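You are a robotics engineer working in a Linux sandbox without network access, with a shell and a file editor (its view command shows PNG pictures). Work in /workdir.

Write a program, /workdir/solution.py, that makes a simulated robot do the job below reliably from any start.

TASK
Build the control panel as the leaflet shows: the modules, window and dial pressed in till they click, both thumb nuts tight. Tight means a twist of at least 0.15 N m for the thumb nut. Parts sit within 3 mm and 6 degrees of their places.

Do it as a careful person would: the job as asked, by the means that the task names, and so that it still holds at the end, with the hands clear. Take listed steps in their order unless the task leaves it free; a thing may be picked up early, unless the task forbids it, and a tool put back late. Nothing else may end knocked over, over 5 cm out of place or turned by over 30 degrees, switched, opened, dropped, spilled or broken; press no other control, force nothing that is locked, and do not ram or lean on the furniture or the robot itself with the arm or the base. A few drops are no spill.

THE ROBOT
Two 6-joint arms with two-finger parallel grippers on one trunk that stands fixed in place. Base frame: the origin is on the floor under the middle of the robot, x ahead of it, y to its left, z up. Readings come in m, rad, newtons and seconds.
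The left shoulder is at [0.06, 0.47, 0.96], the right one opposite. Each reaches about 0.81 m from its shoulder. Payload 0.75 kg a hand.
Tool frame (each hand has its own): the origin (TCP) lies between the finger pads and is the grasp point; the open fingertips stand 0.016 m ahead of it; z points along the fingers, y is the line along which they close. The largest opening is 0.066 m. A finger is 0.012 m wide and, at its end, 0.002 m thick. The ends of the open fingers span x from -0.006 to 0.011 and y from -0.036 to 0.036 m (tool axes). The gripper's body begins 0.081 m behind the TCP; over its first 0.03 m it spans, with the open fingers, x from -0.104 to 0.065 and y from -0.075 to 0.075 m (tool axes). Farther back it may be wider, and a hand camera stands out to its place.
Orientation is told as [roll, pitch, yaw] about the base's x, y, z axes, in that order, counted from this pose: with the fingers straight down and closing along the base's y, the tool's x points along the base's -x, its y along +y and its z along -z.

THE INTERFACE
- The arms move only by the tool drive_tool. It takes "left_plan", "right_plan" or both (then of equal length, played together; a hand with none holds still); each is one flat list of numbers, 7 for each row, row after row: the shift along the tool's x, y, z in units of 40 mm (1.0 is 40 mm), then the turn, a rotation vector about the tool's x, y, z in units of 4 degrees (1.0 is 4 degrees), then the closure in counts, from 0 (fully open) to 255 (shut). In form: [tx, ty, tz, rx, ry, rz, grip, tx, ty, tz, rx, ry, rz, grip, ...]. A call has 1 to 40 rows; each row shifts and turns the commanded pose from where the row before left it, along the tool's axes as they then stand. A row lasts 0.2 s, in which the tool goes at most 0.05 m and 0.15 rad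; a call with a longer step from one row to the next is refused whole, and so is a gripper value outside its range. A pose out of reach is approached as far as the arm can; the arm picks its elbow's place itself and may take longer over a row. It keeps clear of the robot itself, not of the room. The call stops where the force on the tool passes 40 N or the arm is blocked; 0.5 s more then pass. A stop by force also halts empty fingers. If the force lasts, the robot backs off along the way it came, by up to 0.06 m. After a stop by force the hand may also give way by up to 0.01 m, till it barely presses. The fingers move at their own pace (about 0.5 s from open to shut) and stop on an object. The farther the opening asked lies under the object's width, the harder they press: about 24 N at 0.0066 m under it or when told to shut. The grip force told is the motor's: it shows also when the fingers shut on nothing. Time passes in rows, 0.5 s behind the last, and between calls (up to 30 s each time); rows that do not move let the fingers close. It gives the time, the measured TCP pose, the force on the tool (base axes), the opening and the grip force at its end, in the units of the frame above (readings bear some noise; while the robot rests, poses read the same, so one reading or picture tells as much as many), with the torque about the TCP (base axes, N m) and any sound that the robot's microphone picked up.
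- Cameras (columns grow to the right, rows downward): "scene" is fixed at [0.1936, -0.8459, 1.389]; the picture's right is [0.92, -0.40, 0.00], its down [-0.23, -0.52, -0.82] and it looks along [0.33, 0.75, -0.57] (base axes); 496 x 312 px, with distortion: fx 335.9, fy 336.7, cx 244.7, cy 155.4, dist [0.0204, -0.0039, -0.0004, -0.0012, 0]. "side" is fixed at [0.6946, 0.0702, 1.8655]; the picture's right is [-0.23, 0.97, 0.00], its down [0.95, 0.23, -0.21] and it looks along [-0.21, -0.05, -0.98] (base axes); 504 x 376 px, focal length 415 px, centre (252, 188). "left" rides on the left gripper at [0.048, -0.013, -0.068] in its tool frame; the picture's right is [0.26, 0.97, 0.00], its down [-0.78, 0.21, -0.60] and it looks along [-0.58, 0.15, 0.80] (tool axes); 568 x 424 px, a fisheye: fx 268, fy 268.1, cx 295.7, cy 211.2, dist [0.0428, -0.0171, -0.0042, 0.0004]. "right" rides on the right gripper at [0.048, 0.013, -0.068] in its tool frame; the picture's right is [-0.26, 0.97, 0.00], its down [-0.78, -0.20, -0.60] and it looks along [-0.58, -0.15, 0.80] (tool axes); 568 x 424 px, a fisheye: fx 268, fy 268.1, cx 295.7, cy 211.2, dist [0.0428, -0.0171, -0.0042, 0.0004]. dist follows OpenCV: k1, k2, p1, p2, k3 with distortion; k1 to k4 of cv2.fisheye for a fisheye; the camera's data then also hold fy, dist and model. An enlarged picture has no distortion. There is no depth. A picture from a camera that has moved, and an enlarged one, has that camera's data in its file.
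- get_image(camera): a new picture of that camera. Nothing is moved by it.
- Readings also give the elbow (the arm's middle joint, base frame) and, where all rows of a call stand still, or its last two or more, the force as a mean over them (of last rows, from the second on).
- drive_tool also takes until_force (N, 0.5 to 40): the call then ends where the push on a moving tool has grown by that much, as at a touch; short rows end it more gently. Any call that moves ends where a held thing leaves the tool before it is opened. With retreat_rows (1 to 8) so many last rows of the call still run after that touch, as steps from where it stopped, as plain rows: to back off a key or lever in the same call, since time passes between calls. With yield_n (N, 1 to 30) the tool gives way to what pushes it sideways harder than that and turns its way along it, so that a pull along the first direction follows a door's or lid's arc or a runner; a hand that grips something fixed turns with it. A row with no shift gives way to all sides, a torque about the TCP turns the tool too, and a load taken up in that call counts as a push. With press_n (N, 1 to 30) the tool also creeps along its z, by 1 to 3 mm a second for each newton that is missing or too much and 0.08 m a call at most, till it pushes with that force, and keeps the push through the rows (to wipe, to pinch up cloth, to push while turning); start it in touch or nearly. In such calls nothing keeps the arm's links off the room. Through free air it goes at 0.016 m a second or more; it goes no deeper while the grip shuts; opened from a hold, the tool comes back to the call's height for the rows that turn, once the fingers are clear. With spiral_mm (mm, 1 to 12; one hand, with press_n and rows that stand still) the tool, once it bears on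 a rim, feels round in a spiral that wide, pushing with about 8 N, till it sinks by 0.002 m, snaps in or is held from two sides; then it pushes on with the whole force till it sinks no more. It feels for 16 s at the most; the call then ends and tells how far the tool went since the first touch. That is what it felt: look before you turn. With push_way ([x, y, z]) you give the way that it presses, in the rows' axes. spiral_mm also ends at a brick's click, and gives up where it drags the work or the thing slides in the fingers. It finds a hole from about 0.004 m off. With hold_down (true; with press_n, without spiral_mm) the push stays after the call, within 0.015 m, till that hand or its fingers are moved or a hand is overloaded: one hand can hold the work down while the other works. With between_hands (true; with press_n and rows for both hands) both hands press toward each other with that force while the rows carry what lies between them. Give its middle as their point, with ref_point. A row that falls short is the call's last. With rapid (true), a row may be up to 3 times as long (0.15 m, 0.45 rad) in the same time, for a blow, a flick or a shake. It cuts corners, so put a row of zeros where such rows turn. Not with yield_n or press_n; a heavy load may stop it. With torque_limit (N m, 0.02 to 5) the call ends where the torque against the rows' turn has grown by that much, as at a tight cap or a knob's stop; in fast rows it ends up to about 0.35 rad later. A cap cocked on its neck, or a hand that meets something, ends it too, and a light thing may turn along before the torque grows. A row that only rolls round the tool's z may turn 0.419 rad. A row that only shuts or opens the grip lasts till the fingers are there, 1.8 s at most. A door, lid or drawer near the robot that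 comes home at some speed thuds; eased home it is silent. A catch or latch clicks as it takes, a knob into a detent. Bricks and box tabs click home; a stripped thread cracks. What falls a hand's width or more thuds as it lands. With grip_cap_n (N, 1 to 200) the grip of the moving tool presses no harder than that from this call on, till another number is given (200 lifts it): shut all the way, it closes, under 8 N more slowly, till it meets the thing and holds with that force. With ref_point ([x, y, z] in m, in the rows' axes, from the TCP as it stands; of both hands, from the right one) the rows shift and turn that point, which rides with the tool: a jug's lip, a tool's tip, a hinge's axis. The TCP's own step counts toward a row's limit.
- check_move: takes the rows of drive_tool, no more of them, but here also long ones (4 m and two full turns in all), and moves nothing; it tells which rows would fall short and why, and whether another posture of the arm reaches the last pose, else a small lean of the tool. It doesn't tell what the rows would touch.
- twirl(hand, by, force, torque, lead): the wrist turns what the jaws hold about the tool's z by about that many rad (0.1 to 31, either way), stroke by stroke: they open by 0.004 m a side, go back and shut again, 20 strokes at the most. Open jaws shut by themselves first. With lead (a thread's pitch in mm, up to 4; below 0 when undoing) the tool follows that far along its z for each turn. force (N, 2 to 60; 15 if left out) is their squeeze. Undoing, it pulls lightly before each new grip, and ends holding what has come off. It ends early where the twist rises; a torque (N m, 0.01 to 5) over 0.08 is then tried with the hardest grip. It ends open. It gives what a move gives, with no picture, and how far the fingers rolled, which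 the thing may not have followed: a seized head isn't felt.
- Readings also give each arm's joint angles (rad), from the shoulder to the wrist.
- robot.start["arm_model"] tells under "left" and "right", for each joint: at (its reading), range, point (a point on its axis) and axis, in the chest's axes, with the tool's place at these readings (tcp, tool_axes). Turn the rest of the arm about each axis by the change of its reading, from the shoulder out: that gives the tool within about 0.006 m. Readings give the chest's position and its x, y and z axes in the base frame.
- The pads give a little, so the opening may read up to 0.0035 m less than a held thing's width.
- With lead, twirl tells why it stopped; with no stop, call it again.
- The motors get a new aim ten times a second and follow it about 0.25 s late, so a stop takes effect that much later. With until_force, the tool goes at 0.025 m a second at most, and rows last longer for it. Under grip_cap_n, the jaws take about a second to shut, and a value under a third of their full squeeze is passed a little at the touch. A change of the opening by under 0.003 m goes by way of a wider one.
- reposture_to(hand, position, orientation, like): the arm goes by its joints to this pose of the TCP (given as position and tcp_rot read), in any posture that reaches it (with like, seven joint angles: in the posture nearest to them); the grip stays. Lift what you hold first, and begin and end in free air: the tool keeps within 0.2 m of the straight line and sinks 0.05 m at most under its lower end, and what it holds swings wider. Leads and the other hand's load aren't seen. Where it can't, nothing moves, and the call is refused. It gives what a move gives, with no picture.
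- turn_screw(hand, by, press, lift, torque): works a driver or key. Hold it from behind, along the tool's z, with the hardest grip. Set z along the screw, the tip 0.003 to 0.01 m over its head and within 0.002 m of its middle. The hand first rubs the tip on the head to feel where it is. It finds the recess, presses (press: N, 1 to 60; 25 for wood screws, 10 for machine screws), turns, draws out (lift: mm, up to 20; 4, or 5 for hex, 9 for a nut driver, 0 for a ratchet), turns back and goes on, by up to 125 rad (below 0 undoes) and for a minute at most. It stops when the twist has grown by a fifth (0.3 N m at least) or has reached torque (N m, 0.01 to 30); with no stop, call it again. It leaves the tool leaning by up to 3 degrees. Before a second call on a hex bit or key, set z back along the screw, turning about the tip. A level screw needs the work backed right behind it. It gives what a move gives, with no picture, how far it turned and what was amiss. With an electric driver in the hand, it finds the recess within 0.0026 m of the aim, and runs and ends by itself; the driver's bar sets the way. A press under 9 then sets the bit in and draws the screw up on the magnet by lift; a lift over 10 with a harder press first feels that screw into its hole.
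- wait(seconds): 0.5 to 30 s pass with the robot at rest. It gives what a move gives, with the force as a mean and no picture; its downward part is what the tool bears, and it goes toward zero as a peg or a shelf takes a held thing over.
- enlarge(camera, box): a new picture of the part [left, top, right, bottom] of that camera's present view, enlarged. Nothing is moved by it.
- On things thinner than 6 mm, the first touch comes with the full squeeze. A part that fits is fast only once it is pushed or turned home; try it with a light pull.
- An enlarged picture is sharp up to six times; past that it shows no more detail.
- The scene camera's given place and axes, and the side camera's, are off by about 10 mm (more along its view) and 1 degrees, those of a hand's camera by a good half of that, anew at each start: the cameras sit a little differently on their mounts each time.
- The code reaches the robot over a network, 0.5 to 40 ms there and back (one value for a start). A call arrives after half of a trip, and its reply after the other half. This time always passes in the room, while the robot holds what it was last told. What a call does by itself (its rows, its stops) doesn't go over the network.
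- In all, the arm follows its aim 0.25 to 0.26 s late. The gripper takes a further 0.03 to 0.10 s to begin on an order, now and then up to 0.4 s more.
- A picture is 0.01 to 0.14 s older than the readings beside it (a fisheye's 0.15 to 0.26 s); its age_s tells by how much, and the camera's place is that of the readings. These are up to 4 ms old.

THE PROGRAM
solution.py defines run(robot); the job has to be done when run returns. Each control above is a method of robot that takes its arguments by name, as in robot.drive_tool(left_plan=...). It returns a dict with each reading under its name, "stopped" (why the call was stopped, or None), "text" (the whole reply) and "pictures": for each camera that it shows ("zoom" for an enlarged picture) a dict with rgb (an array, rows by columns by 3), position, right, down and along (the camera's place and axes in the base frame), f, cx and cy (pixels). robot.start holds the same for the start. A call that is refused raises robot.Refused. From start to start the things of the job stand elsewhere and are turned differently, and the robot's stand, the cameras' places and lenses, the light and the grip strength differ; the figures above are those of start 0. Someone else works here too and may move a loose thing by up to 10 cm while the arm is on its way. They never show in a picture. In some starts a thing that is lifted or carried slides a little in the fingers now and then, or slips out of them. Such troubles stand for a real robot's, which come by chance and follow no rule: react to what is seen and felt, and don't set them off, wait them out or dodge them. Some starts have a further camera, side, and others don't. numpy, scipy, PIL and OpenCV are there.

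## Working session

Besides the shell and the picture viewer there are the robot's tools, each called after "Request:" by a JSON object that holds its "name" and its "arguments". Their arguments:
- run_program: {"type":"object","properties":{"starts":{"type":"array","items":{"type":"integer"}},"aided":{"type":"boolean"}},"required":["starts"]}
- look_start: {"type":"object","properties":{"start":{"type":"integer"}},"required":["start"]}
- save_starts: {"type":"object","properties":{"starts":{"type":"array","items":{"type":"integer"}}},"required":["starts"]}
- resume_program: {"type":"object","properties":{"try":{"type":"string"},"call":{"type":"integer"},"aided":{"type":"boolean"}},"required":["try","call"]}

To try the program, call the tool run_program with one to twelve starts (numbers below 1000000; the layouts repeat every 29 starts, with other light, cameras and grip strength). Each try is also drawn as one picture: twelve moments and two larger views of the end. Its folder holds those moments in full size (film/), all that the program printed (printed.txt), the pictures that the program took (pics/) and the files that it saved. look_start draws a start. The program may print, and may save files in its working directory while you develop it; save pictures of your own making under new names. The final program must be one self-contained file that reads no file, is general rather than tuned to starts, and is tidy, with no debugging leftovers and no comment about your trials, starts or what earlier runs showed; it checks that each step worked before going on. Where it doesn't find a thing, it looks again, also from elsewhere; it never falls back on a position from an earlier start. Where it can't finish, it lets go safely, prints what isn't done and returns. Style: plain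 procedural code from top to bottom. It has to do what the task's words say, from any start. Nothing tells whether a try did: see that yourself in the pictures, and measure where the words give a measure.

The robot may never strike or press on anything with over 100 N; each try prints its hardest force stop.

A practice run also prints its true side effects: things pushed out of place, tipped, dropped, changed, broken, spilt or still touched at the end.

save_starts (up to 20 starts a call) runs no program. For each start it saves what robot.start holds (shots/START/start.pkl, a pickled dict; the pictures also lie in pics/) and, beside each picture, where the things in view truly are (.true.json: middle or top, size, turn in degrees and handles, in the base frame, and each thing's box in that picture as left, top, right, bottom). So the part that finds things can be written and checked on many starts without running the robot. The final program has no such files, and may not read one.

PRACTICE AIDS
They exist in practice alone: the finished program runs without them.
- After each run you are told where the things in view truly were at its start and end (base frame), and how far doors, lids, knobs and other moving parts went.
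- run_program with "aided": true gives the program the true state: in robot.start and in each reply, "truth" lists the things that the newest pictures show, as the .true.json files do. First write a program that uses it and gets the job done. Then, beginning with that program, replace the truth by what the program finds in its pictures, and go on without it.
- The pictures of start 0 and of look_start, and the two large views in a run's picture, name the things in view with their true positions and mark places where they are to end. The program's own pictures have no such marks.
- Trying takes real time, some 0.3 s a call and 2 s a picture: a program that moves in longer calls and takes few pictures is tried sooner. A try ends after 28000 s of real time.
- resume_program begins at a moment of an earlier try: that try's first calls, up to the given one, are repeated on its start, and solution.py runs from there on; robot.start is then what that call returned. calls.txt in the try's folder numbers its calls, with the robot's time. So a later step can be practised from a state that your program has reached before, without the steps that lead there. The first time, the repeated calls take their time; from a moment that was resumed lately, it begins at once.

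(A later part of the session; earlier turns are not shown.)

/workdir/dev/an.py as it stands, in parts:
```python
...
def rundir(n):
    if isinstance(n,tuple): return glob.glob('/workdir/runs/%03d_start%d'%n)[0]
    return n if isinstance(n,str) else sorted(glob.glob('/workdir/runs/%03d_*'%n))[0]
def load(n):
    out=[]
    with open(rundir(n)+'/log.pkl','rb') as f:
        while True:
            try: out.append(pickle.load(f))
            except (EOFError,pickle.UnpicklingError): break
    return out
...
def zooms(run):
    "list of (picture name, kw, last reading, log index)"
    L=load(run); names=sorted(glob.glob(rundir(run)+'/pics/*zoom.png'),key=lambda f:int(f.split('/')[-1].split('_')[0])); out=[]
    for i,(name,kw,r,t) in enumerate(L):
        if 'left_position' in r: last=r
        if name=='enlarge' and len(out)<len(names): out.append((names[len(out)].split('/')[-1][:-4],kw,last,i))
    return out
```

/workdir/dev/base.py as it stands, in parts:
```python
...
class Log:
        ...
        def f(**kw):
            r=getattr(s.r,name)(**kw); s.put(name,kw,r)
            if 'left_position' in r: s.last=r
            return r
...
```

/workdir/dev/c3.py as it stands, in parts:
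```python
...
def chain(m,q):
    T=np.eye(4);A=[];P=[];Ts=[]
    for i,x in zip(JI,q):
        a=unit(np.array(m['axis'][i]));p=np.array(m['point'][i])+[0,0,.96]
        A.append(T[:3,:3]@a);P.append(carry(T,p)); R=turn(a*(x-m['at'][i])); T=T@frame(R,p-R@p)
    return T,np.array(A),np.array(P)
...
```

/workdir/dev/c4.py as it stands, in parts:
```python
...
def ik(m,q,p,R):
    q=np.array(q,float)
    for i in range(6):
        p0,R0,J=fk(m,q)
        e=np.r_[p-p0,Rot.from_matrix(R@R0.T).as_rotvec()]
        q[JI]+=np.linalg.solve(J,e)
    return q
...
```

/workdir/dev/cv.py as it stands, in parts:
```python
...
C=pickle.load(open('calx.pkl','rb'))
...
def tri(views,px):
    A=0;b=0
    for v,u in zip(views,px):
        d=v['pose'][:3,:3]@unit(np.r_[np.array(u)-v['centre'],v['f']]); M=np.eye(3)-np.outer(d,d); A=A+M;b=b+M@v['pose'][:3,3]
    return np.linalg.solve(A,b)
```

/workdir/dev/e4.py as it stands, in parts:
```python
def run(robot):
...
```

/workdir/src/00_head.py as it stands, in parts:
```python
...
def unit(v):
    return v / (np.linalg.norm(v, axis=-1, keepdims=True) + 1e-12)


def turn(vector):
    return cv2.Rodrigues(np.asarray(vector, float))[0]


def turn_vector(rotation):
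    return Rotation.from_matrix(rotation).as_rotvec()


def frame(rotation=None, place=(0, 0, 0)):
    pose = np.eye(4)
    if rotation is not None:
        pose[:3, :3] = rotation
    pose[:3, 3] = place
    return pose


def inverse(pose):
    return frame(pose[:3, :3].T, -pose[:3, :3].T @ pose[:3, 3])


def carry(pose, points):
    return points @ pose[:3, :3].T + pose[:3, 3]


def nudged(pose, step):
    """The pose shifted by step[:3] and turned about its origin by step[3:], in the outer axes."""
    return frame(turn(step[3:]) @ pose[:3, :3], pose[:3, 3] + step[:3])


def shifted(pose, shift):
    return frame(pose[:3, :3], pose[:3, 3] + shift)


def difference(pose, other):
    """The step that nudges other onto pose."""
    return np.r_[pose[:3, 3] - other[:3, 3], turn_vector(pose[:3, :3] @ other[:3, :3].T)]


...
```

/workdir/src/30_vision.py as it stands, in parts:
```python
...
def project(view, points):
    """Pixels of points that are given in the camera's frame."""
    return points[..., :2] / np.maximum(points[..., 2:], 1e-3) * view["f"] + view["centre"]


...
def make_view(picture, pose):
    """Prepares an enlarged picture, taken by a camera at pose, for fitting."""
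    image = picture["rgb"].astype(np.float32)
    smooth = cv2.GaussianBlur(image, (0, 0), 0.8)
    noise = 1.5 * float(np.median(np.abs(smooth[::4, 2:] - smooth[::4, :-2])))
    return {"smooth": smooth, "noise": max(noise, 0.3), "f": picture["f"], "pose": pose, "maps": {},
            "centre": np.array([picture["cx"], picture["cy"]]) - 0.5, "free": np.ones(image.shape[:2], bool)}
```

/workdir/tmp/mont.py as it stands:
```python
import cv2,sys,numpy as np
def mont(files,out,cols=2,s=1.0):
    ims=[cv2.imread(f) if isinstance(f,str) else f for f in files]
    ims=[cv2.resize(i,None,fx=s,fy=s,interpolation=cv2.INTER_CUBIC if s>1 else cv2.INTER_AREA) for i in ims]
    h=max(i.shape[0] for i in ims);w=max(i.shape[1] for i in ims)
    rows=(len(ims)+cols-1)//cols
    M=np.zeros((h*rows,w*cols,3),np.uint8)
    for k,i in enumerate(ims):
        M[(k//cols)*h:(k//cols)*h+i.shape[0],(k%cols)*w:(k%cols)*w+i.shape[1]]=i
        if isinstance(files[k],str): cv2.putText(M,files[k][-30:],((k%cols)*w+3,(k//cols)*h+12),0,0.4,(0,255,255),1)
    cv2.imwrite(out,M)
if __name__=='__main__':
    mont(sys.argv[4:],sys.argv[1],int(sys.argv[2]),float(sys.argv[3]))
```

View /workdir/start0/pics/000_scene.png

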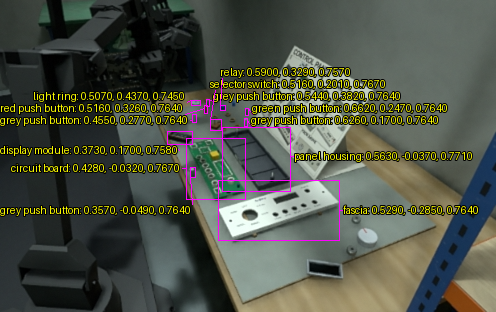

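View /workdir/start0/pics/000_side.png

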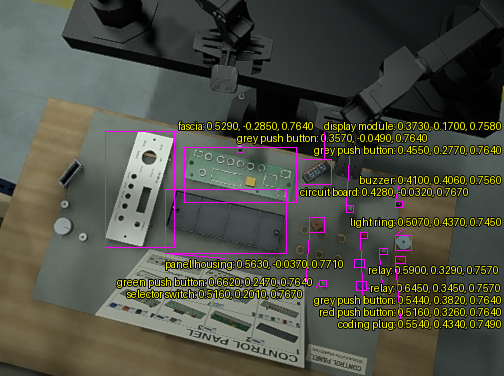

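```bash
cd /workdir; cat dev/cad.py dev/c5.py dev/c6.py dev/c7.py dev/e4.py; ls runs/007_start0/pics | grep png | wc -l; ls runs/008_start0/pics | grep png | tr '\n' ' '; python3 - <<'E'
import pickle
s=pickle.load(open('shots/0/start.pkl','rb'))
print(s.keys()); print(s['arm_model'])
E
```

```text
from an import *
G=lib(); globals().update({k:v for k,v in G.items() if k[0]!='_'})
def cadfit(build,par,views,poses,sig=1.5,iters=5,fixed=()):
    keys=[k for k in par if k not in fixed]; p0=dict(par); par=dict(par)
    for it in range(iters):
        m=build(**par); ms=[build(**{**par,k:par[k]+1e-4}) for k in keys]
        n=len(keys); H=np.eye(n)/sig**2; b=np.array([p0[k]-par[k] for k in keys])/sig**2; sh=[]
        for i,v in enumerate(views):
            r=fit(v,m,poses[i],poses[i],spread(10,4),reach=8); poses[i]=P=r['pose']; sh.append(r['share'])
            line=outline(v,m,P,limit=3000); off,st=edge_candidates(v,line,7)
            wd=max(1.2,3.5-it*.7)
            votes=st*np.exp(-.5*(off/wd)**2); tot=votes.sum(1); miss=(votes*off).sum(1)/(tot+1e-9); w=line['weight']*tot/(tot+.15)*.3
            _,J=edge_motion(v,line,P); eye=(inverse(P)@v['pose'])[:3,3]
            A=np.array([((edge_points(q['edges'][line['index']],eye)[0]-line['points'])@P[:3,:3].T*J[:,:3]).sum(1)/1e-4 for q in ms]).T
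            A[np.abs(A)>100]=0
            S=np.linalg.inv(J.T@(J*w[:,None])+np.linalg.inv(spread(10,4))); B=A.T@(J*w[:,None])
            H+=A.T@(A*w[:,None])-B@S@B.T; b+=A.T@(w*miss)-B@S@(J.T@(w*miss))
        d=np.linalg.solve(H,b)
        for k,x in zip(keys,d): par[k]+=x
    sd=np.sqrt(np.diag(np.linalg.inv(H)))
    print(', '.join('%s=%.2f(%.2f)'%(k,par[k],s) for k,s in zip(keys,sd))); print(np.round(sh,2))
    return par
def init(run,names,m,P,rad=70,shrink=4):
    views=[];poses=[]
    for n in names:
        p=pic(run,n); v=make_view(p,p['T'])
        best=None
        for a in (-3,0,3):
          for dz in (-.008,0,.008):
            Q=v['pose']@frame(turn(Z*a*DEG),Z*dz)@inverse(v['pose'])@P
            s,Q=slide(v,m,Q,rad,shrink); r=fit(v,m,Q,Q,spread(10,4),reach=16); r=fit(v,m,r['pose'],Q,spread(10,4))
            if best is None or r['share']>best['share']: best=r
        views.append(v); poses.append(best['pose'])
    return views,poses
from c3 import *
C={}
for run in D:
    for h in ('right','left'):
        m,ds=prep(run,h); ds=ds[:28]
        sig=np.r_[.3,.3,.3,.01,.01,.3,5,5,5,1,1,1,[3]*6]
        C[run[1],h]=m,least_squares(lambda x:np.r_[(res(x,m,ds,'')/[.5,.5,.5,.15,.15,.15]).ravel(),x/sig],np.zeros(18),max_nfev=6).x
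pickle.dump(C,open('calx.pkl','wb'))
from cv import *
def housing(H,w,fl,rx,rw,rh,bd,bh,pd,ph,sd):
    L=[prism(0,0,306,102,0,H,0.3,[(0,0,306-2*w,102-2*w)],1),prism(0,0,306-2*w-.1,102-2*w-.1,0,fl,weight=(.5,0))]
    L+=[prism(x,0,rw,96,fl,rh,weight=(.5,.5)) for x in (-rx,0,rx)]
    for x in (-138,138): L+=[prism(x,0,bd,None,fl,bh),prism(x,0,pd,None,bh,ph,.8),prism(x,0,sd,None,ph,45,.8)]
    return shape(1.5,*L)
par=dict(H=19,w=3,fl=3,rx=75,rw=3,rh=7,bd=16,bh=9,pd=10,ph=29,sd=5)
T=truth(7); P=tpose(T['panel housing'][0])
views=[cview((7,0),n) for n in (26,28,33,37,42,44,46,97)]; poses=[fit(v,housing(**par),P,P,spread(1,.3),reach=16)['pose'] for v in views]
for k in range(2): par=cadfit(housing,par,views,poses,iters=5,sig=2)
ims=[draw(G,v,[(housing(**par),P)],.5) for v,P in zip(views,poses)]
def fascia(hd,dd,bd,wx,wy,ww,wd,t):
    holes=[(x,0,hd,None) for x in (-138,138)]+[(-85,0,dd,None),(wx,wy,ww,wd)]+[(x,y,bd,None) for x,y in BUTTON_SPOTS]
    return shape(2,prism(0,0,306,102,13-t,13,0,holes,1,(1,0.2)),prism(0,0,306,102,0,13-t,0,[(0,0,300,96)],0,(0,.5)))
fp=dict(hd=6.5,dd=38,bd=15.5,wx=32,wy=20,ww=71,wd=23,t=3)
views=[cview((7,0),n) for n in (17,19,21,24,51)];P=tpose(T['fascia'][0]); poses=[fit(v,fascia(**fp),P,P,spread(2,.5),reach=20)['pose'] for v in views]
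fp=cadfit(fascia,fp,views,poses)
mont([ims[i] for i in (0,1,6,7)]+[draw(G,v,[(fascia(**fp),P)]) for v,P in zip(views,poses)][:2],'../tmp/a.png',3,1)
print([z[0] for z in zooms((8,0))][:10])
mont([rundir((8,0))+'/pics/'+z[0]+'.png' for z in zooms((8,0))[:9]],'../tmp/b.png',5,.6)
from cv import *
def housing(H,w,fl,rx,rw,rh,bd,bh,pd,ph,sd):
    L=[prism(0,0,306,102,0,H,0.3,[(0,0,306-2*w,102-2*w)],0),prism(0,0,306-2*w-.1,102-2*w-.1,0,fl,weight=(.5,0))]
    L+=[prism(x,0,rw,92,fl,rh,weight=(.5,.5)) for x in (-rx,0,rx)]
    for x in (-138,138): L+=[prism(x,0,bd,None,fl,bh),prism(x,0,pd,None,bh,ph,1.2),prism(x,0,sd,None,ph,45,1)]
    return shape(1.5,*L)
par=dict(H=20,w=3,fl=3,rx=80,rw=3.5,rh=8,bd=18,bh=8,pd=12,ph=30,sd=6)
T=truth(7); P=tpose(T['panel housing'][0])
views=[cview((8,0),n) for n in range(24,110) if any(z[0]=='%03d_zoom'%n for z in zooms((8,0)))]
for v in views: v['free']=ndimage.minimum_filter(v['smooth'].max(2),3)>10
views=[v for v in views if len(outline(v,housing(**par),P,limit=3000)['index'])>400]
par,ims,_=joint(housing,par,views,P,w0=1.3,sig=.7,dev=(.7,.15),psig=(.4,.15)); out=[]
views=[cview((7,0),n) for n in (26,28,97)]; m=housing(**par); poses=[]
for v in views:
    Q=slide(v,m,P,40,2)[1]; Q=fit(v,m,Q,Q,spread(5,1.5),reach=6)['pose']; poses.append(Q)
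par=cadfit(housing,par,views,poses,iters=2); out=[draw(G,v,[(housing(**par),P)],.5) for v,P in zip(views,poses)]
V={n:cview((8,0),n) for n in (4,6,8,11,13,15,18,20,22)}

cs=[tri([V[4],V[6]],np.array(p)/.6) for p in ([(129,184),(101,187)],[(196,211),(176,195)],[(160,315),(178,238)],[(113,294),(124,225)])]
print(np.array(cs)*1e3,[np.linalg.norm(cs[i]-cs[i-1])*1e3 for i in range(4)])
x=unit(cs[2]+cs[3]-cs[0]-cs[1]); z=unit(np.cross(x,cs[1]+cs[2]-cs[0]-cs[3])); P=frame(np.c_[x,np.cross(z,x),z],np.mean(cs,0)-z*.012)
def win(w,d,iw,id_,z0,gz): return shape(1,prism(0,0,w,d,z0,12,.6,[(0,0,iw,id_)]),prism(0,0,70.6,22.6,gz,z0,weight=(0,.3)))
wp=dict(w=78,d=31,iw=70,id_=23,z0=4,gz=0)
for v in V.values(): v['free']=ndimage.minimum_filter(v['smooth'].max(2),3)>0
par,ims,_=joint(win,wp,[V[n] for n in (4,6,8,15)],P,psig=(1,2),w0=2.5); out+=ims
mont(out,'../tmp/a.png',4,.8)
def run(robot):
    robot=Log(robot)
    T={t['name']:t for t in robot.start['truth']}
    B=np.array(T['circuit board']['centre'])
    rng=np.random.default_rng(1)
    go(robot,'left',[.35,.4,1.0],ori())
    if abs(B[0]-.428)<.0005:
        h='right'
        for X,half in (([.505,-.465,.755],.07),([.59,-.458,.755],.035),([.655,-.445,.76],.05)):
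            for yaw,pitch,off,d in ((0,-10,12,.17),(-20,-25,35,.18),(50,-20,35,.18)):
                aim(robot,h,X,d,yaw,pitch,off); zoom(robot,h,X,half)
    for h,s in (('right',-1),('left',1)):
        c,C=mount(robot,h); n=0
        go(robot,h,[.4,s*.25,1.0],ori())
        while n<26:
            R=ori(roll=rng.uniform(-12,12),pitch=rng.uniform(-30,10),yaw=-s*rng.uniform(-60,150))
            p=np.array([rng.uniform(.3,.52),s*rng.uniform(-.03,.25),rng.uniform(.83,.95)])
            w=p-.2*R[:,2]-[.06,s*.47,.96]
            X=B+[0,s*.07,0]; d=(R@C).T@(X-p-R@c); d/=np.linalg.norm(d)
            if np.linalg.norm(w)>.58 or not (abs(d[0])<.3 and -.5<d[1]<0 and d[2]>0): continue
            n+=1; go(robot,h,p,R); robot.enlarge(camera=h,box=[140,0,450,290])
        go(robot,h,[.42,s*.08,.86],ori(pitch=-10,yaw=-s*30))
        for k in range(16):
            v=np.r_[rng.normal(size=3)*.004/.04,rng.normal(size=3)*.2]
            robot.drive_tool(**{h+'_plan':[float(x) for x in v]+[0]*8}); robot.enlarge(camera=h,box=[140,0,450,290])
        go(robot,h,[.42,s*.2,.9],ori(pitch=-10))
        for g in (0,100,180,235):
            robot.drive_tool(**{h+'_plan':[0,0,0,0,0,0,g]*4}); robot.enlarge(camera=h,box=[140,70,450,380])
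        go(robot,h,[.35,s*.4,1.0],ori())
50
000_left.png 000_right.png 000_scene.png 000_side.png 004_zoom.png 006_zoom.png 008_zoom.png 011_zoom.png 013_zoom.png 015_zoom.png 018_zoom.png 020_zoom.png 022_zoom.png 026_zoom.png 029_zoom.png 031_zoom.png 034_zoom.png 036_zoom.png 039_zoom.png 041_zoom.png 044_zoom.png 046_zoom.png 048_zoom.png 051_zoom.png 053_zoom.png 056_zoom.png 058_zoom.png 060_zoom.png 063_zoom.png 065_zoom.png 068_zoom.png 070_zoom.png 073_zoom.png 075_zoom.png 077_zoom.png 080_zoom.png 082_zoom.png 085_zoom.png 087_zoom.png 090_zoom.png 093_zoom.png 095_zoom.png 097_zoom.png 099_zoom.png 101_zoom.png 103_zoom.png 106_zoom.png 108_zoom.png 110_zoom.png 112_zoom.png 114_zoom.png 116_zoom.png 118_zoom.png 121_zoom.png 123_zoom.png 126_zoom.png 128_zoom.png 131_zoom.png 133_zoom.png 138_zoom.png 140_zoom.png 142_zoom.png 145_zoom.png 147_zoom.png 149_zoom.png 152_zoom.png 154_zoom.png 156_zoom.png 159_zoom.png 161_zoom.png 163_zoom.png 165_zoom.png 168_zoom.png 170_zoom.png 172_zoom.png 174_zoom.png 176_zoom.png 179_zoom.png 181_zoom.png 183_zoom.png 185_zoom.png 188_zoom.png 190_zoom.png 192_zoom.png 194_zoom.png 198_zoom.png 200_zoom.png 202_zoom.png 204_zoom.png 206_zoom.png 208_zoom.png 210_zoom.png 212_zoom.png 214_zoom.png 216_zoom.png 218_zoom.png 221_zoom.png 223_zoom.png 225_zoom.png 227_zoom.png 229_zoom.png 232_zoom.png 234_zoom.png 236_zoom.png 239_zoom.png dict_keys(['stopped', 'text', 'time', 'left_position', 'left_tcp_rot', 'left_ft_force', 'left_torque', 'left_finger_gap', 'left_grip_force', 'left_joint angles', 'left_elbow', 'right_position', 'right_tcp_rot', 'right_ft_force', 'right_torque', 'right_finger_gap', 'right_grip_force', 'right_joint angles', 'right_elbow', 'chest position', 'chest axes', 'pictures', 'arm_model'])
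{'left': {'at': [0.72553, 0.2063, 0.0, 1.47323, -0.00105, 1.4844, 0.72134], 'range': [[-3.05433, 3.05433], [-1.81514, 1.22173], [0.0, 0.0], [0.03491, 3.10669], [-3.05433, 3.05433], [-1.8326, 2.19911], [-3.05433, 3.05433]], 'point': [[0.06, 0.47, -0.048], [0.06, 0.47, 0.0], [0.06, 0.47, 0.0], [0.1496, 0.3905, 0.2814], [0.2983, 0.2586, 0.2597], [0.3727, 0.1926, 0.2489], [0.371, 0.1943, 0.1442]], 'axis': [[0.0, 0.0, -1.0], [0.6635, 0.7481, 0.0], [0.0, 0.0, 0.0], [0.6635, 0.7481, 0.0], [-0.7437, 0.6596, 0.1085], [0.6636, 0.7481, 0.001], [0.0161, -0.0156, 0.9997]], 'slides': [False, False, False, False, False, False, False], 'tcp': [0.3696, 0.1958, 0.0492], 'tool_axes': [[-0.9999, 0.0033, 0.0153], [0.0035, 0.9999, 0.0156], [-0.0153, 0.0156, -0.9998]]}, 'right': {'at': [1.065, 0.33894, 0.0, 1.13446, -0.00017, 1.68896, 1.05889], 'range': [[-3.05433, 3.05433], [-1.81514, 1.22173], [0.0, 0.0], [0.03491, 3.10669], [-3.05433, 3.05433], [-1.8326, 2.19911], [-3.05433, 3.05433]], 'point': [[0.06, -0.47, -0.0481], [0.06, -0.47, 0.0], [0.06, -0.47, 0.0], [0.1355, -0.3336, 0.2631], [0.232, -0.1595, 0.2826], [0.2802, -0.0724, 0.2923], [0.2792, -0.0743, 0.1876]], 'axis': [[0.0, 0.0, 1.0], [-0.8748, 0.4845, 0.0], [0.0, 0.0, 0.0], [-0.8748, 0.4845, 0.0], [0.4822, 0.8707, 0.0973], [-0.8748, 0.4845, -0.0002], [-0.0099, -0.0181, -0.9998]], 'slides': [False, False, False, False, False, False, False], 'tcp': [0.2783, -0.076, 0.0926], 'tool_axes': [[-0.9999, -0.0053, 0.0092], [-0.0055, 0.9998, -0.0181], [-0.0091, -0.0181, -0.9998]]}}
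```

```bash
cd /workdir/dev; cat c4.py; python3 - <<'E'
from an import *
Z=[z for z in zooms((8,0)) if z[1]['box']==[140,70,450,380]]
print([(z[0],z[1]['camera'],z[2][z[1]['camera']+'_finger_gap']) for z in Z])
ims=[(255*(cv2.imread(rundir((8,0))+'/pics/'+Z[i][0]+'.png')/255.)**.5).astype(np.uint8) for i in (0,2,3)]
ims+=[(255*(cv2.imread(rundir((7,0))+'/pics/%03d_zoom.png'%i)/255.)**.5).astype(np.uint8) for i in (101,103)]
mont(ims,'../tmp/a.png',3,1)
E
```

```text
from c3 import *
np.set_printoptions(formatter={'float':lambda x:'%5.1f'%x})
def ik(m,q,p,R):
    q=np.array(q,float)
    for i in range(6):
        p0,R0,J=fk(m,q)
        e=np.r_[p-p0,Rot.from_matrix(R@R0.T).as_rotvec()]
        q[JI]+=np.linalg.solve(J,e)
    return q
def table(run,h,ks):
  L=load(run); m=L[0][2]['arm_model'][h]; p,R=rpose(L[0][2],h); out=[];k=0
  for (name,kw,r,t) in L[1:]:
    if h+'_plan' not in kw: continue
    for row in np.reshape(kw.get(h+'_plan',[]),(-1,7)):
        p=p+R@row[:3]*.04; R=R@Rot.from_rotvec(np.radians(row[3:6]*4)).as_matrix()
    pm,Rm=rpose(r,h); q=ik(m,r[h+'_joint angles'],pm,Rm); qc=ik(m,q,p,R)
    J=fk(m,q)[2]; tau=-J.T@np.r_[r[h+'_ft_force'],r[h+'_torque']]
    if k in ks: print(k,(p-pm)*1e3,(qc-q)[JI]*1e3,tau*10)
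    k+=1
if __name__=='__main__': table((8,7),'right',list(range(0,10))+list(range(24,44)))
[('126_zoom', 'right', 0.0657), ('128_zoom', 'right', 0.04), ('131_zoom', 'right', 0.0189), ('133_zoom', 'right', 0.0061), ('232_zoom', 'left', 0.0661), ('234_zoom', 'left', 0.0398), ('236_zoom', 'left', 0.0188), ('239_zoom', 'left', 0.0059)]
```

View /workdir/tmp/a.png

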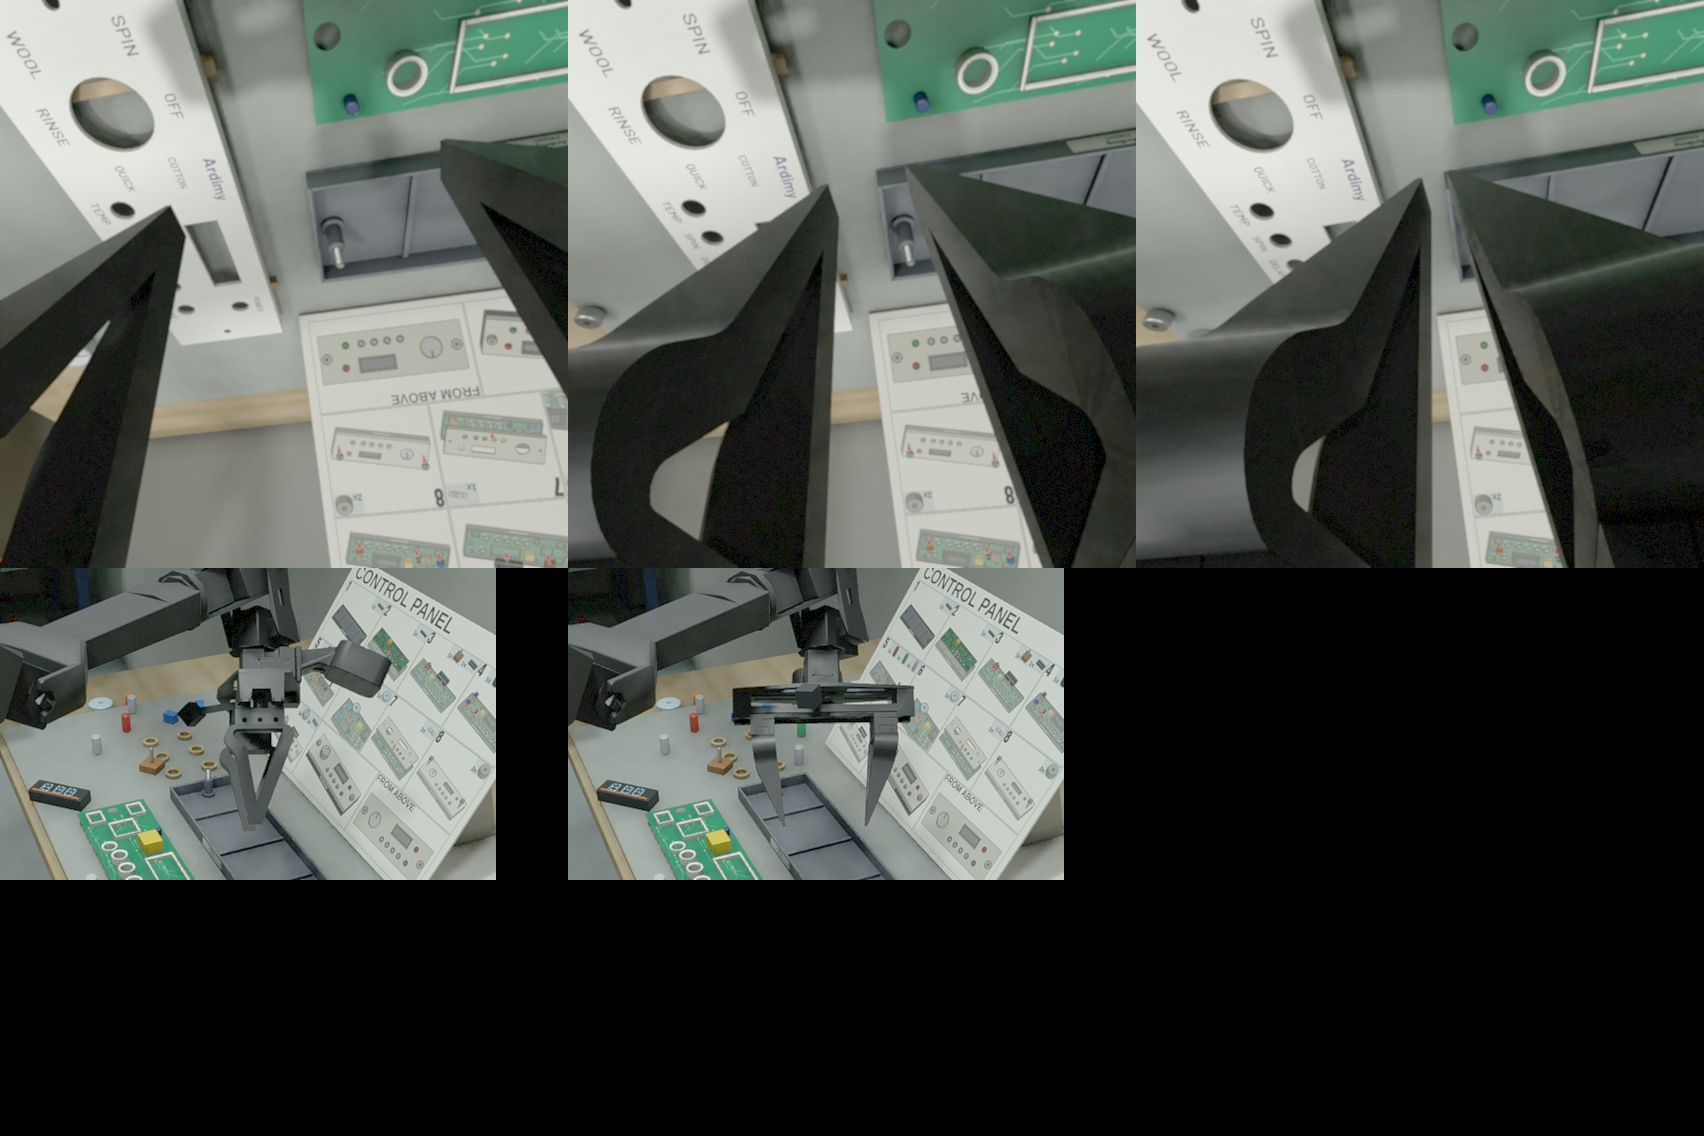

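```bash
cd /workdir/dev; cat > c8.py <<'E'
from cv import *
def tview(run,z):
    h=z[1]['camera']; m,x=C[run[1],h]; p=pic(run,z[0]); t,R=rpose(z[2],h)
    M=inverse(frame(R,t))@p['T']; v=make_view(p,M@nudged(np.eye(4),x[6:12]*U)); v['gap']=z[2][h+'_finger_gap']; v['M']=M; v['x']=x
    return v
if __name__=='__main__':
    Zs=[z for z in zooms((8,0)) if z[1]['box']==[140,70,450,380]]
    V=[tview((8,0),Zs[i]) for i in (0,2,3)]
    print(V[0]['M'],V[0]['x'][6:12],V[0]['f'],V[0]['centre'])
    for s,px in ((-1,[(170,206),(260,184),(286,178)]),(-1,[(185,236),(270,216),(295,210)]),(1,[(442,140),(339,166),(310,173)]),(1,[(442,175),(347,198),(320,205)]),(-1,[(153,272),(256,250),(285,243)]),(1,[(480,202),(363,228),(330,236)])):
        W=[{**v,'pose':shifted(v['pose'],-s*Y*v['gap']/2)} for v in V]
        P=tri(W,px); print(s,P*1e3,[np.round(project(w,carry(inverse(w['pose']),P))-u,1) for w,u in zip(W,px)])
    for st in (0,7,10):
        for h in ('right','left'): print(st,h,C[st,h][1][6:])
    ims=[]
    for st in (0,7):
      Zs=[z for z in zooms((8,st)) if z[1]['box']==[140,70,450,380]]
      for i in (0,1,4,5):
        im=cv2.imread(rundir((8,st))+'/pics/'+Zs[i][0]+'.png')
        ims.append((255*(im[60:330,60:540]/255.)**.45).astype(np.uint8))
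    cv2.imwrite('../tmp/a.png',np.vstack([np.hstack(ims[i:i+2]) for i in (0,2,4,6)]))
E
python3 c8.py
```

```text
[[-0.25 -0.78 -0.58  0.05]
 [ 0.97 -0.20 -0.15  0.01]
 [-0.00 -0.60  0.80 -0.07]
 [ 0.00  0.00  0.00  1.00]] [-5.24  1.12  0.82 -0.32  0.00 -0.62] 377.8 [285.00 251.60]
-1 [ 8.76  0.45 13.07] [array([-0.10, -0.90]), array([-0.50,  0.10]), array([ 0.60,  0.80])]
-1 [-0.42  0.41 13.17] [array([-0.30, -1.20]), array([-0.20, -0.10]), array([ 0.50,  1.30])]
1 [ 8.58  0.25 13.95] [array([ 0.70,  1.60]), array([-1.90, -0.70]), array([ 1.20, -0.70])]
1 [-1.30  0.81 15.74] [array([ 0.90,  2.00]), array([-1.90, -0.50]), array([ 1.00, -1.30])]
-1 [ 3.31 -1.00 -5.48] [array([-0.00, -1.10]), array([-1.00, -0.30]), array([ 1.10,  1.40])]
1 [ 1.55  2.24 -2.74] [array([ 1.00,  1.90]), array([-2.30, -0.40]), array([ 1.40, -1.40])]
0 right [-5.24  1.12  0.82 -0.32  0.00 -0.62  0.50  0.02  0.19 -0.25 -1.76 -4.39]
0 left [-3.57  6.02 -5.13 -0.05 -0.10  0.11  0.06 -0.72  0.87  1.90 -2.84  0.30]
7 right [-10.73 -2.76  2.98 -0.34  0.34  0.12  2.11  0.14  0.07 -4.03 -2.58 -3.15]
7 left [ 2.00  8.76 -0.28 -0.36 -0.94  0.12  0.83  1.03 -1.28 -3.57  2.02 -4.15]
10 right [ 1.17  0.31 -2.24 -0.35  1.34  0.43  2.40 -0.14  0.24 -4.62 -2.81 -2.81]
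10 left [-2.61  3.38  8.74  0.02 -0.05  0.11 -1.01  0.20 -0.33  1.96  1.47 -1.77]
```

View /workdir/tmp/a.png

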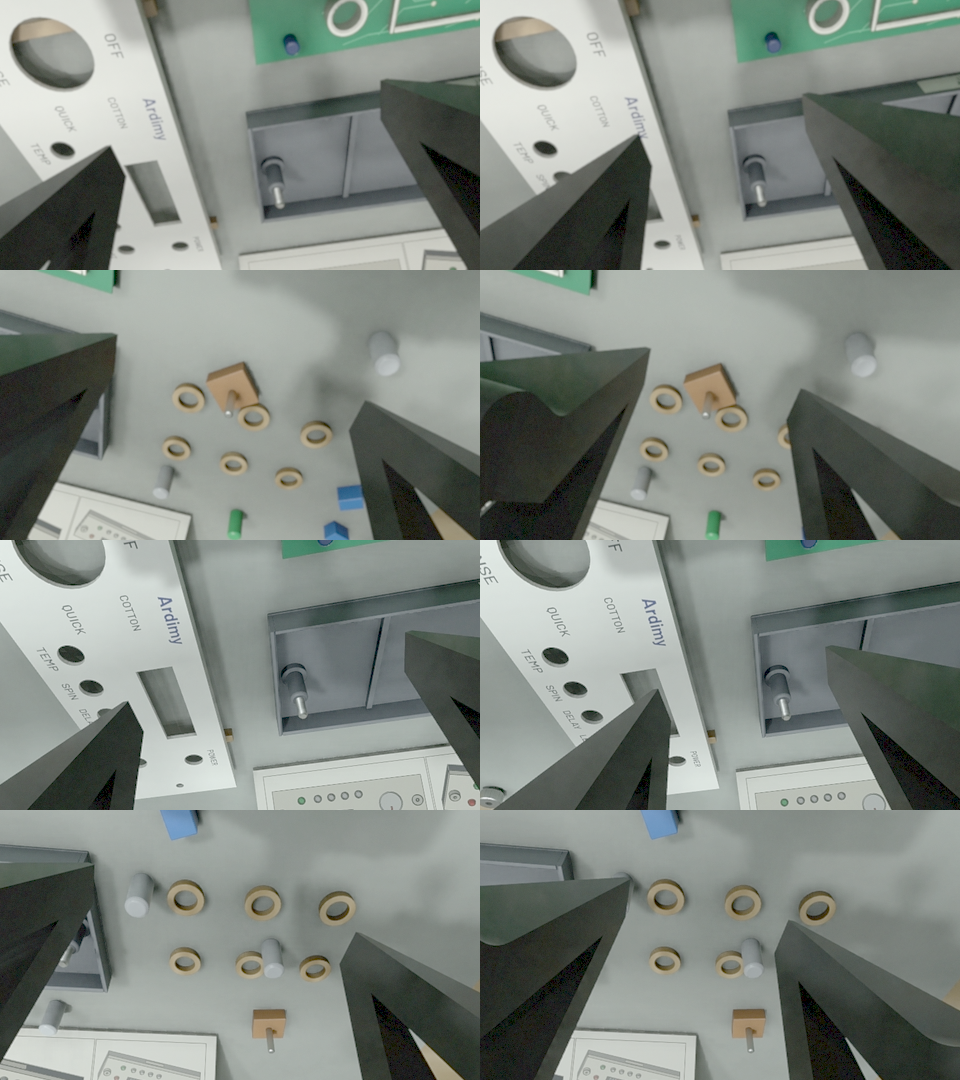

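```bash
cd /workdir/dev; cat > c9.py <<'E'
from c4 import *
def tab(run,h):
  L=load(run); m=L[0][2]['arm_model'][h]; p,R=rpose(L[0][2],h); out=[]; ql=None
  for (name,kw,r,t) in L[1:]:
    if h+'_plan' not in kw: continue
    for row in np.reshape(kw.get(h+'_plan',[]),(-1,7)):
        p=p+R@row[:3]*.04; R=R@Rot.from_rotvec(np.radians(row[3:6]*4)).as_matrix()
    pm,Rm=rpose(r,h); q=ik(m,r[h+'_joint angles'],pm,Rm); qc=ik(m,q,p,R)
    J=fk(m,q)[2]; tau=-J.T@np.r_[r[h+'_ft_force'],r[h+'_torque']]
    _,A,P=chain(m,q[JI]); t=pm
    pts=[((P[1]+P[2])/2,.8,1),((P[2]+P[4])/2,.75,2),(P[4]*.45+t*.55,1.,5)]
    g=np.array([sum(mm*A[j]@np.cross(c-P[j],-9.81*Z) for c,mm,l in pts if l>=j) for j in range(6)])
    if ql is not None: out.append([(qc-q)[JI],tau,g,(q-ql)[JI],(q-r[h+'_joint angles'])[JI]])
    ql=q
  return np.array(out)
import matplotlib
E
python3 -c "import matplotlib" ; sed -i '$d' c9.py; cat >> c9.py <<'E'
if __name__=='__main__':
 for run in ((8,7),(8,10)):
  for h in ('right','left'):
    T=tab(run,h); print(run,h,'q-round',T[:,4].std(0)*1e3)
    for j in range(6):
        A=np.c_[T[:,1,j],T[:,2,j],np.ones(len(T))]; s=np.linalg.lstsq(A,T[:,0,j],rcond=1e-3)[0]
        up=T[:,3,j]>.03; dn=T[:,3,j]<-.03
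        print('  j%d mrad/Nm %.2f g %.2f c %.1f res %.2f | up o %.1f(%.1f) tau %.2f(%.2f) | dn o %.1f(%.1f) tau %.2f(%.2f)'%(j+1,*(s*1e3),(A@s-T[:,0,j]).std()*1e3,*[f(T[k,i,j]*sc) for k in (up,dn) for i,sc in ((0,1e3),(1,1)) for f in (np.median,np.std)]))
E
python3 c9.py; python3 c4.py | tail -18
```

```text
(8, 7) right q-round [  0.9   0.8   1.2   0.9   1.3   1.2]
  j1 mrad/Nm 2.82 g 0.00 c 0.3 res 3.02 | up o 2.9(2.6) tau 0.32(0.50) | dn o -2.5(1.7) tau -0.42(0.44)
  j2 mrad/Nm -2.34 g -0.35 c -5.4 res 10.89 | up o 2.6(3.5) tau -0.91(0.48) | dn o -14.3(10.6) tau -0.17(0.68)
  j3 mrad/Nm 2.28 g 16.04 c -59.0 res 6.46 | up o 5.9(7.0) tau 2.80(2.57) | dn o -3.7(7.3) tau -3.56(0.63)
  j4 mrad/Nm -1.52 g 5.57 c -2.4 res 3.85 | up o -2.2(5.2) tau -0.03(0.22) | dn o -1.8(3.6) tau -0.01(0.16)
  j5 mrad/Nm -0.08 g -17.80 c 0.7 res 6.40 | up o -0.8(6.6) tau -1.95(1.50) | dn o 1.0(5.5) tau 1.61(1.92)
  j6 mrad/Nm 53.29 g -0.01 c 0.2 res 3.30 | up o 5.3(2.2) tau 0.10(0.05) | dn o -6.0(2.8) tau -0.10(0.03)
(8, 7) left q-round [  0.7   0.8   1.1   0.9   0.9   1.0]
  j1 mrad/Nm 4.72 g 0.00 c -2.1 res 4.08 | up o 3.0(2.2) tau 0.40(0.29) | dn o -6.1(3.2) tau -0.30(0.53)
  j2 mrad/Nm -1.88 g 0.14 c -9.5 res 11.97 | up o 3.5(4.8) tau -0.99(0.70) | dn o -15.7(10.3) tau -0.18(0.88)
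  j3 mrad/Nm 2.60 g 12.81 c -44.1 res 6.86 | up o 11.6(9.3) tau 2.77(1.77) | dn o -4.8(7.5) tau -3.82(1.24)
  j4 mrad/Nm 2.67 g -4.10 c 4.3 res 4.24 | up o 6.2(5.0) tau 0.08(0.24) | dn o 6.0(3.8) tau 0.04(0.24)
  j5 mrad/Nm -0.42 g -13.17 c -7.3 res 5.37 | up o -6.5(5.1) tau -2.20(1.73) | dn o -9.0(5.3) tau 1.80(1.97)
  j6 mrad/Nm 38.00 g 0.01 c -3.9 res 4.78 | up o -1.3(5.8) tau 0.06(0.04) | dn o -7.3(4.7) tau -0.09(0.05)
(8, 10) right q-round [  0.7   0.8   1.4   1.2   1.3   1.4]
  j1 mrad/Nm 3.19 g 0.00 c -1.7 res 4.01 | up o 1.0(2.5) tau 0.23(0.45) | dn o -4.5(3.3) tau -0.44(0.60)
  j2 mrad/Nm -5.10 g -2.00 c 9.2 res 11.23 | up o 6.5(2.8) tau -1.23(0.56) | dn o -11.8(11.4) tau -0.25(0.50)
  j3 mrad/Nm 2.21 g 11.28 c -42.8 res 6.27 | up o 5.7(9.8) tau 3.05(2.67) | dn o -6.5(6.7) tau -4.04(0.51)
  j4 mrad/Nm -3.78 g 8.88 c -0.7 res 4.17 | up o -1.4(5.3) tau -0.04(0.21) | dn o -0.4(3.9) tau -0.03(0.16)
  j5 mrad/Nm 0.46 g -18.65 c 0.3 res 5.77 | up o 2.5(5.7) tau -2.31(1.85) | dn o -3.6(5.2) tau 0.47(2.07)
  j6 mrad/Nm 43.72 g 0.00 c -1.6 res 4.43 | up o 3.0(4.1) tau 0.10(0.03) | dn o -5.4(5.0) tau -0.12(0.04)
(8, 10) left q-round [  0.6   0.7   1.2   1.0   1.2   1.1]
  j1 mrad/Nm 2.31 g 0.00 c -0.1 res 4.59 | up o 3.0(3.6) tau 0.29(0.60) | dn o -4.0(4.3) tau -0.24(0.75)
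  j2 mrad/Nm -2.06 g 0.81 c -15.9 res 9.71 | up o 1.5(4.9) tau -1.17(0.96) | dn o -15.1(8.8) tau -0.42(0.78)
  j3 mrad/Nm 1.64 g 13.58 c -52.3 res 8.13 | up o 3.2(7.3) tau 2.94(2.56) | dn o -6.5(10.7) tau -3.84(1.70)
  j4 mrad/Nm 3.52 g 6.53 c 3.4 res 4.58 | up o 4.5(4.4) tau -0.03(0.24) | dn o 4.5(5.8) tau -0.03(0.16)
  j5 mrad/Nm 0.51 g 5.04 c -2.5 res 5.59 | up o -0.4(6.9) tau -1.88(1.97) | dn o 0.1(3.4) tau 1.67(1.66)
  j6 mrad/Nm 38.57 g 0.01 c -0.2 res 6.30 | up o 2.7(7.0) tau 0.06(0.05) | dn o -4.2(5.9) tau -0.07(0.04)
26 [ -0.8   0.9  -2.1] [  3.7   2.6   2.7  -3.9  -5.4  -2.5] [  2.8  -2.3 -21.2  -1.4 -18.7  -1.3]
27 [ -1.1   0.7   8.8] [  2.6 -25.9  17.4  -1.4 -12.5   6.8] [ -0.9   0.2  37.1   1.1  27.2   1.1]
28 [  0.8   0.7   0.4] [ -1.6   0.8  -2.7   4.0  -1.4  -7.8] [  0.6  -2.0 -18.9  -0.5 -14.5  -1.0]
29 [ -1.2   2.5  -1.4] [  5.1   4.6  -3.4  -1.0  -2.2   9.8] [  5.2  -7.4 -36.9   1.0 -24.4   0.7]
30 [ -3.3   0.2   4.8] [  3.4 -22.5  25.0   4.4 -17.5   4.9] [ -2.8   4.0  34.7   1.1  23.6   1.2]
31 [ -1.0   2.1  -1.8] [  4.4   0.9   6.2  -1.9 -15.3   8.6] [  2.7  -8.0 -35.3   1.7 -24.4   1.6]
32 [  3.0   0.2  -0.8] [ -3.5   5.0  -5.7  -1.5  -4.7  -9.4] [ -2.6  -4.6 -34.3  -1.7 -25.1  -0.9]
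33 [ -0.5   0.3  -2.0] [  2.6   0.9   6.1  -5.3  -9.8  10.7] [  2.4   7.6 -10.1   0.7 -11.3   0.7]
34 [ -0.1  -1.5   6.6] [ -1.0 -21.4  16.9  -2.2  -8.7   0.5] [ -0.6   0.5  21.1  -0.4  16.3  -0.8]
35 [  1.6  -1.3   8.4] [ -3.0 -23.0  14.2  -2.7 -10.4  -2.2] [ -7.9   2.6  36.7  -3.4  25.4  -1.4]
36 [  2.2   1.2   4.7] [ -2.0  -7.0  -2.2   2.0  -4.8  -8.5] [ -1.8 -11.2 -14.8  -0.9  -6.4  -0.8]
37 [  3.4   1.1   8.8] [ -3.5 -15.1  -1.3   1.2  -5.2  -9.4] [ -0.5 -25.9 -26.7   0.3  -9.8  -0.7]
38 [ -0.1   0.8   8.5] [  1.9 -19.4   6.5  -2.0  -3.1  -8.2] [  3.0  -9.8  16.5  -0.4  16.6  -1.3]
39 [ -2.6   1.3   7.5] [  6.6 -23.2  16.7  -4.2 -10.7   9.3] [  0.3  -2.9  32.9   0.6  24.5   0.9]
40 [  1.9   4.7  11.8] [  4.3 -13.3 -15.8  -3.1   7.3   5.2] [  0.4 -30.4 -18.5   0.0  -2.0   0.5]
41 [  1.9  -1.2   6.7] [ -4.8 -14.8   4.3   2.4  -1.6  -7.4] [ -3.5  -5.2   7.9  -1.7   8.3  -1.2]
42 [ -1.9   0.6   7.8] [  4.9 -22.3  13.9  -4.8  -6.8  -3.6] [ -0.3   6.5  36.2  -1.1  23.4  -0.6]
43 [  0.3  -0.6   8.6] [ -1.1 -21.7  10.6  -0.3  -5.5  -8.0] [ -6.3  -3.8  29.4  -2.2  21.2  -0.6]Traceback (most recent call last):
  File "<string>", line 1, in <module>
    import matplotlib
ModuleNotFoundError: No module named 'matplotlib'
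```

```bash
cd /workdir; cat > src/40_arms.py <<'E'


# ---------------------------------------------------------------- the arms

JOINTS = [0, 1, 3, 4, 5, 6]
TOOL_DOWN = np.diag([-1.0, 1.0, -1.0])
TOOL_LENGTH = 0.2
FULL_GAP = 0.066
# How far a joint's command leads the joint after it has turned backward, and forward.
LAG = np.array([[-4, -22, -9, -4, -6, -6], [4, 4, 11, 4, 4, 6]]) * 1e-3


def chain(arm, angles):
    """The tool's pose at these joint angles, and its derivative by them."""
    pose, axes, points = np.eye(4), [], []
    for axis, point, angle in zip(arm["axes"], arm["points"], angles - arm["at"]):
        axes.append(pose[:3, :3] @ axis)
        points.append(carry(pose, point))
        rotation = turn(axis * angle)
        pose = pose @ frame(rotation, point - rotation @ point)
    pose = pose @ arm["tool"]
    return pose, np.hstack([np.cross(axes, pose[:3, 3] - points), axes]).T


def solve(arm, pose, angles):
    """The joint angles near the given ones that bring the tool to the pose."""
    for _ in range(8):
        reached, slope = chain(arm, angles)
        step = np.linalg.solve(slope.T @ slope + 1e-6 * np.eye(6), slope.T @ difference(pose, reached))
        angles = angles + step / max(1, np.abs(step).max() / 0.4)
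        if np.abs(step).max() < 2e-3:
            break
    return angles


def take_readings(arm, reply):
    name = arm["name"]
    rotation = Rotation.from_euler("xyz", reply[name + "_tcp_rot"]).as_matrix() @ TOOL_DOWN
    arm["read"] = frame(rotation, reply[name + "_position"])
    arm["angles"] = solve(arm, arm["read"], np.array(reply[name + "_joint angles"])[JOINTS])
    arm["gap"] = reply[name + "_finger_gap"]


def make_arm(robot, name):
    model = robot.start["arm_model"][name]
    chest = frame(np.transpose(robot.start["chest axes"]), robot.start["chest position"])
    arm = {"robot": robot, "name": name, "grip": 0, "lag": np.zeros(6), "errors": np.zeros(12),
           "at": np.array(model["at"])[JOINTS], "points": carry(chest, np.array(model["point"])[JOINTS]),
           "axes": unit(np.array(model["axis"])[JOINTS] @ chest[:3, :3].T),
           "tool": chest @ frame(turn(turn_vector(np.transpose(model["tool_axes"]))), model["tcp"])}
    arm["shoulder"] = arm["points"][1]
    take_readings(arm, robot.start)
    return arm


def tool_pose(arm):
    """Where the tool truly is, allowing for the joints' zero errors."""
    return chain(arm, arm["angles"] + arm["errors"][:6])[0]


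def drive(arm, aims, rest=0, **options):
    """Commands the joint angles in aims one row each, then rests for so many rows."""
    last, plan = chain(arm, arm["angles"] + arm["lag"])[0], []
    for angles in aims:
        pose = chain(arm, angles)[0]
        step = inverse(last) @ pose
        shift, vector = step[:3, 3], turn_vector(step[:3, :3])
        count = int(max(np.linalg.norm(shift) / 0.049, np.linalg.norm(vector) / 0.148)) + 1
        for k in range(count):
            plan += [*(turn(-vector * k / count) @ shift / count / 0.04), *(vector / count / (4 * DEG)), arm["grip"]]
        last = pose
    plan += [0, 0, 0, 0, 0, 0, arm["grip"]] * rest
    aim = aims[-1] if len(aims) else arm["angles"] + arm["lag"]
    for first in range(0, len(plan), 280):
        rows = [float(number) for number in plan[first:first + 280]]
        reply = arm["robot"].drive_tool(**{arm["name"] + "_plan": rows}, **options)
        if reply["stopped"]:
            break
    take_readings(arm, reply)
    arm["lag"] = np.zeros(6) if reply["stopped"] or options else np.clip(aim - arm["angles"], *(2 * LAG))
    return reply


def lean_and_twist(arm, pose):
    """The tool's lean from the upright, and its roll from having the camera toward the shoulder."""
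    axis = np.cross(-Z, pose[:3, 2])
    lean = unit(axis) * np.arctan2(np.linalg.norm(axis), -pose[2, 2])
    side = turn(-lean) @ pose[:3, 0]
    inward = arm["shoulder"] - carry(pose, -TOOL_LENGTH * Z)
    return lean, np.arctan2(inward[0] * side[1] - inward[1] * side[0], inward[:2] @ side[:2])


def posed(arm, place, lean, twist):
    leaning = turn(lean)
    inward = arm["shoulder"] - place - TOOL_LENGTH * leaning[:, 2]
    return frame(leaning @ turn(Z * (np.arctan2(-inward[1], -inward[0]) + twist)) @ TOOL_DOWN, place)


def move(arm, *poses, pace=1.0, rest=0, **options):
    """Takes the tool along straight lines through the poses without winding up the wrist."""
    last, angles, path = tool_pose(arm), arm["angles"] + arm["errors"][:6], []
    for pose in poses:
        ends = [np.hstack([p[:3, 3], *lean_and_twist(arm, p)]) for p in (last, pose)]
        change = ends[1] - ends[0]
        angle = max(np.linalg.norm(change[3:]), np.linalg.norm(difference(pose, last)[3:]))
        count = int(max(np.linalg.norm(change[:3]) / 0.04, angle / 0.13) / pace) + 1
        for state in np.linspace(*ends, count + 1)[1:]:
            angles = solve(arm, posed(arm, state[:3], state[3:6], state[6]), angles)
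            path.append(angles - arm["errors"][:6])
        last = pose
    aims, lag, before = [], arm["lag"], arm["angles"]
    for angles in path:
        lag = np.clip(lag + 2 * (angles - before), *LAG)
        aims.append(angles + lag)
        before = angles
    return drive(arm, aims, rest, **options)
E
cat > dev/log.py <<'E'


import pickle, time
np.set_printoptions(precision=2,suppress=True,linewidth=200)
class Log:
    def __init__(s,robot):
        s.r=robot; s.start=robot.start; s.Refused=robot.Refused; s.f=open('log.pkl','wb'); s.put('start',{},robot.start); s.last=robot.start; s.n=0
    def put(s,name,kw,r):
        q={k:(v if k!='pictures' else {c:{a:b for a,b in p.items() if a!='rgb'} for c,p in v.items()}) for k,v in r.items()}
        pickle.dump((name,kw,q,time.time()),s.f); s.f.flush()
    def __getattr__(s,name):
        def f(**kw):
            r=getattr(s.r,name)(**kw); s.put(name,kw,r); s.n+=1
            if 'left_position' in r: s.last=r
            return r
        return f
U=np.repeat([MM,DEG],3)
E
cat > dev/e5.py <<'E'
def run(robot):
    robot=Log(robot); rng=np.random.default_rng(0)
    for h,s in (('right',-1),('left',1)):
        arm=make_arm(robot,h); take_readings(arm,robot.last)
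        if h=='right':
            o=make_arm(robot,'left'); move(o,posed(o,np.array([.35,.45,1.]),0*Z,0))
        for k in range(12):
            tilt=rng.uniform(0,25)*DEG; r=rng.uniform(.53,.59)+.2*np.sin(tilt); d=np.array([.7,-s*.714,0])
            P=posed(arm,arm['shoulder']+r*d-.12*Z,np.cross(-Z,d)*tilt,rng.uniform(-1,1))
            move(arm,shifted(P,[0,0,.05]))
            move(arm,P,pace=.6,rest=1); mode='ACD'[k%3]; print(h,mode,round(r,3),round(tilt/DEG))
            for i in range(6):
                e=difference(P,tool_pose(arm)); q=solve(arm,P,arm['angles']); dq=q-arm['angles']; print('   ',e/U,dq*1e3,arm['lag']*1e3)
                if i==5: break
                if mode=='A': drive(arm,[q+arm['lag']],1)
                if mode=='C':
                    lag=arm['lag'] if i else np.array([4,4,-9,-4,-6,6])*1e-3
                    drive(arm,[q+lag+np.array([-14,-48,36,16,24,-22])*1e-3]*2+[q+lag],1)
                if mode=='D':
                    big=np.abs(dq)>np.array([.7,1,1.5,2,2,5])*1e-3
                    lag=np.where(big&(dq>0),np.maximum(arm['lag'],LAG[1]),np.where(big&(dq<0),np.minimum(arm['lag'],LAG[0]),arm['lag']))
                    drive(arm,[q+lag],1)
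            a=tool_pose(arm); q=solve(arm,shifted(a,-.005*Z),arm['angles']); drive(arm,[q+arm['lag']],1); print('    down',difference(tool_pose(arm),a)/U)
        move(arm,posed(arm,np.array([.35,s*.45,1.]),0*Z,0))
E
cat src/*.py dev/log.py dev/e5.py > solution.py
```

```text
(no output)
```

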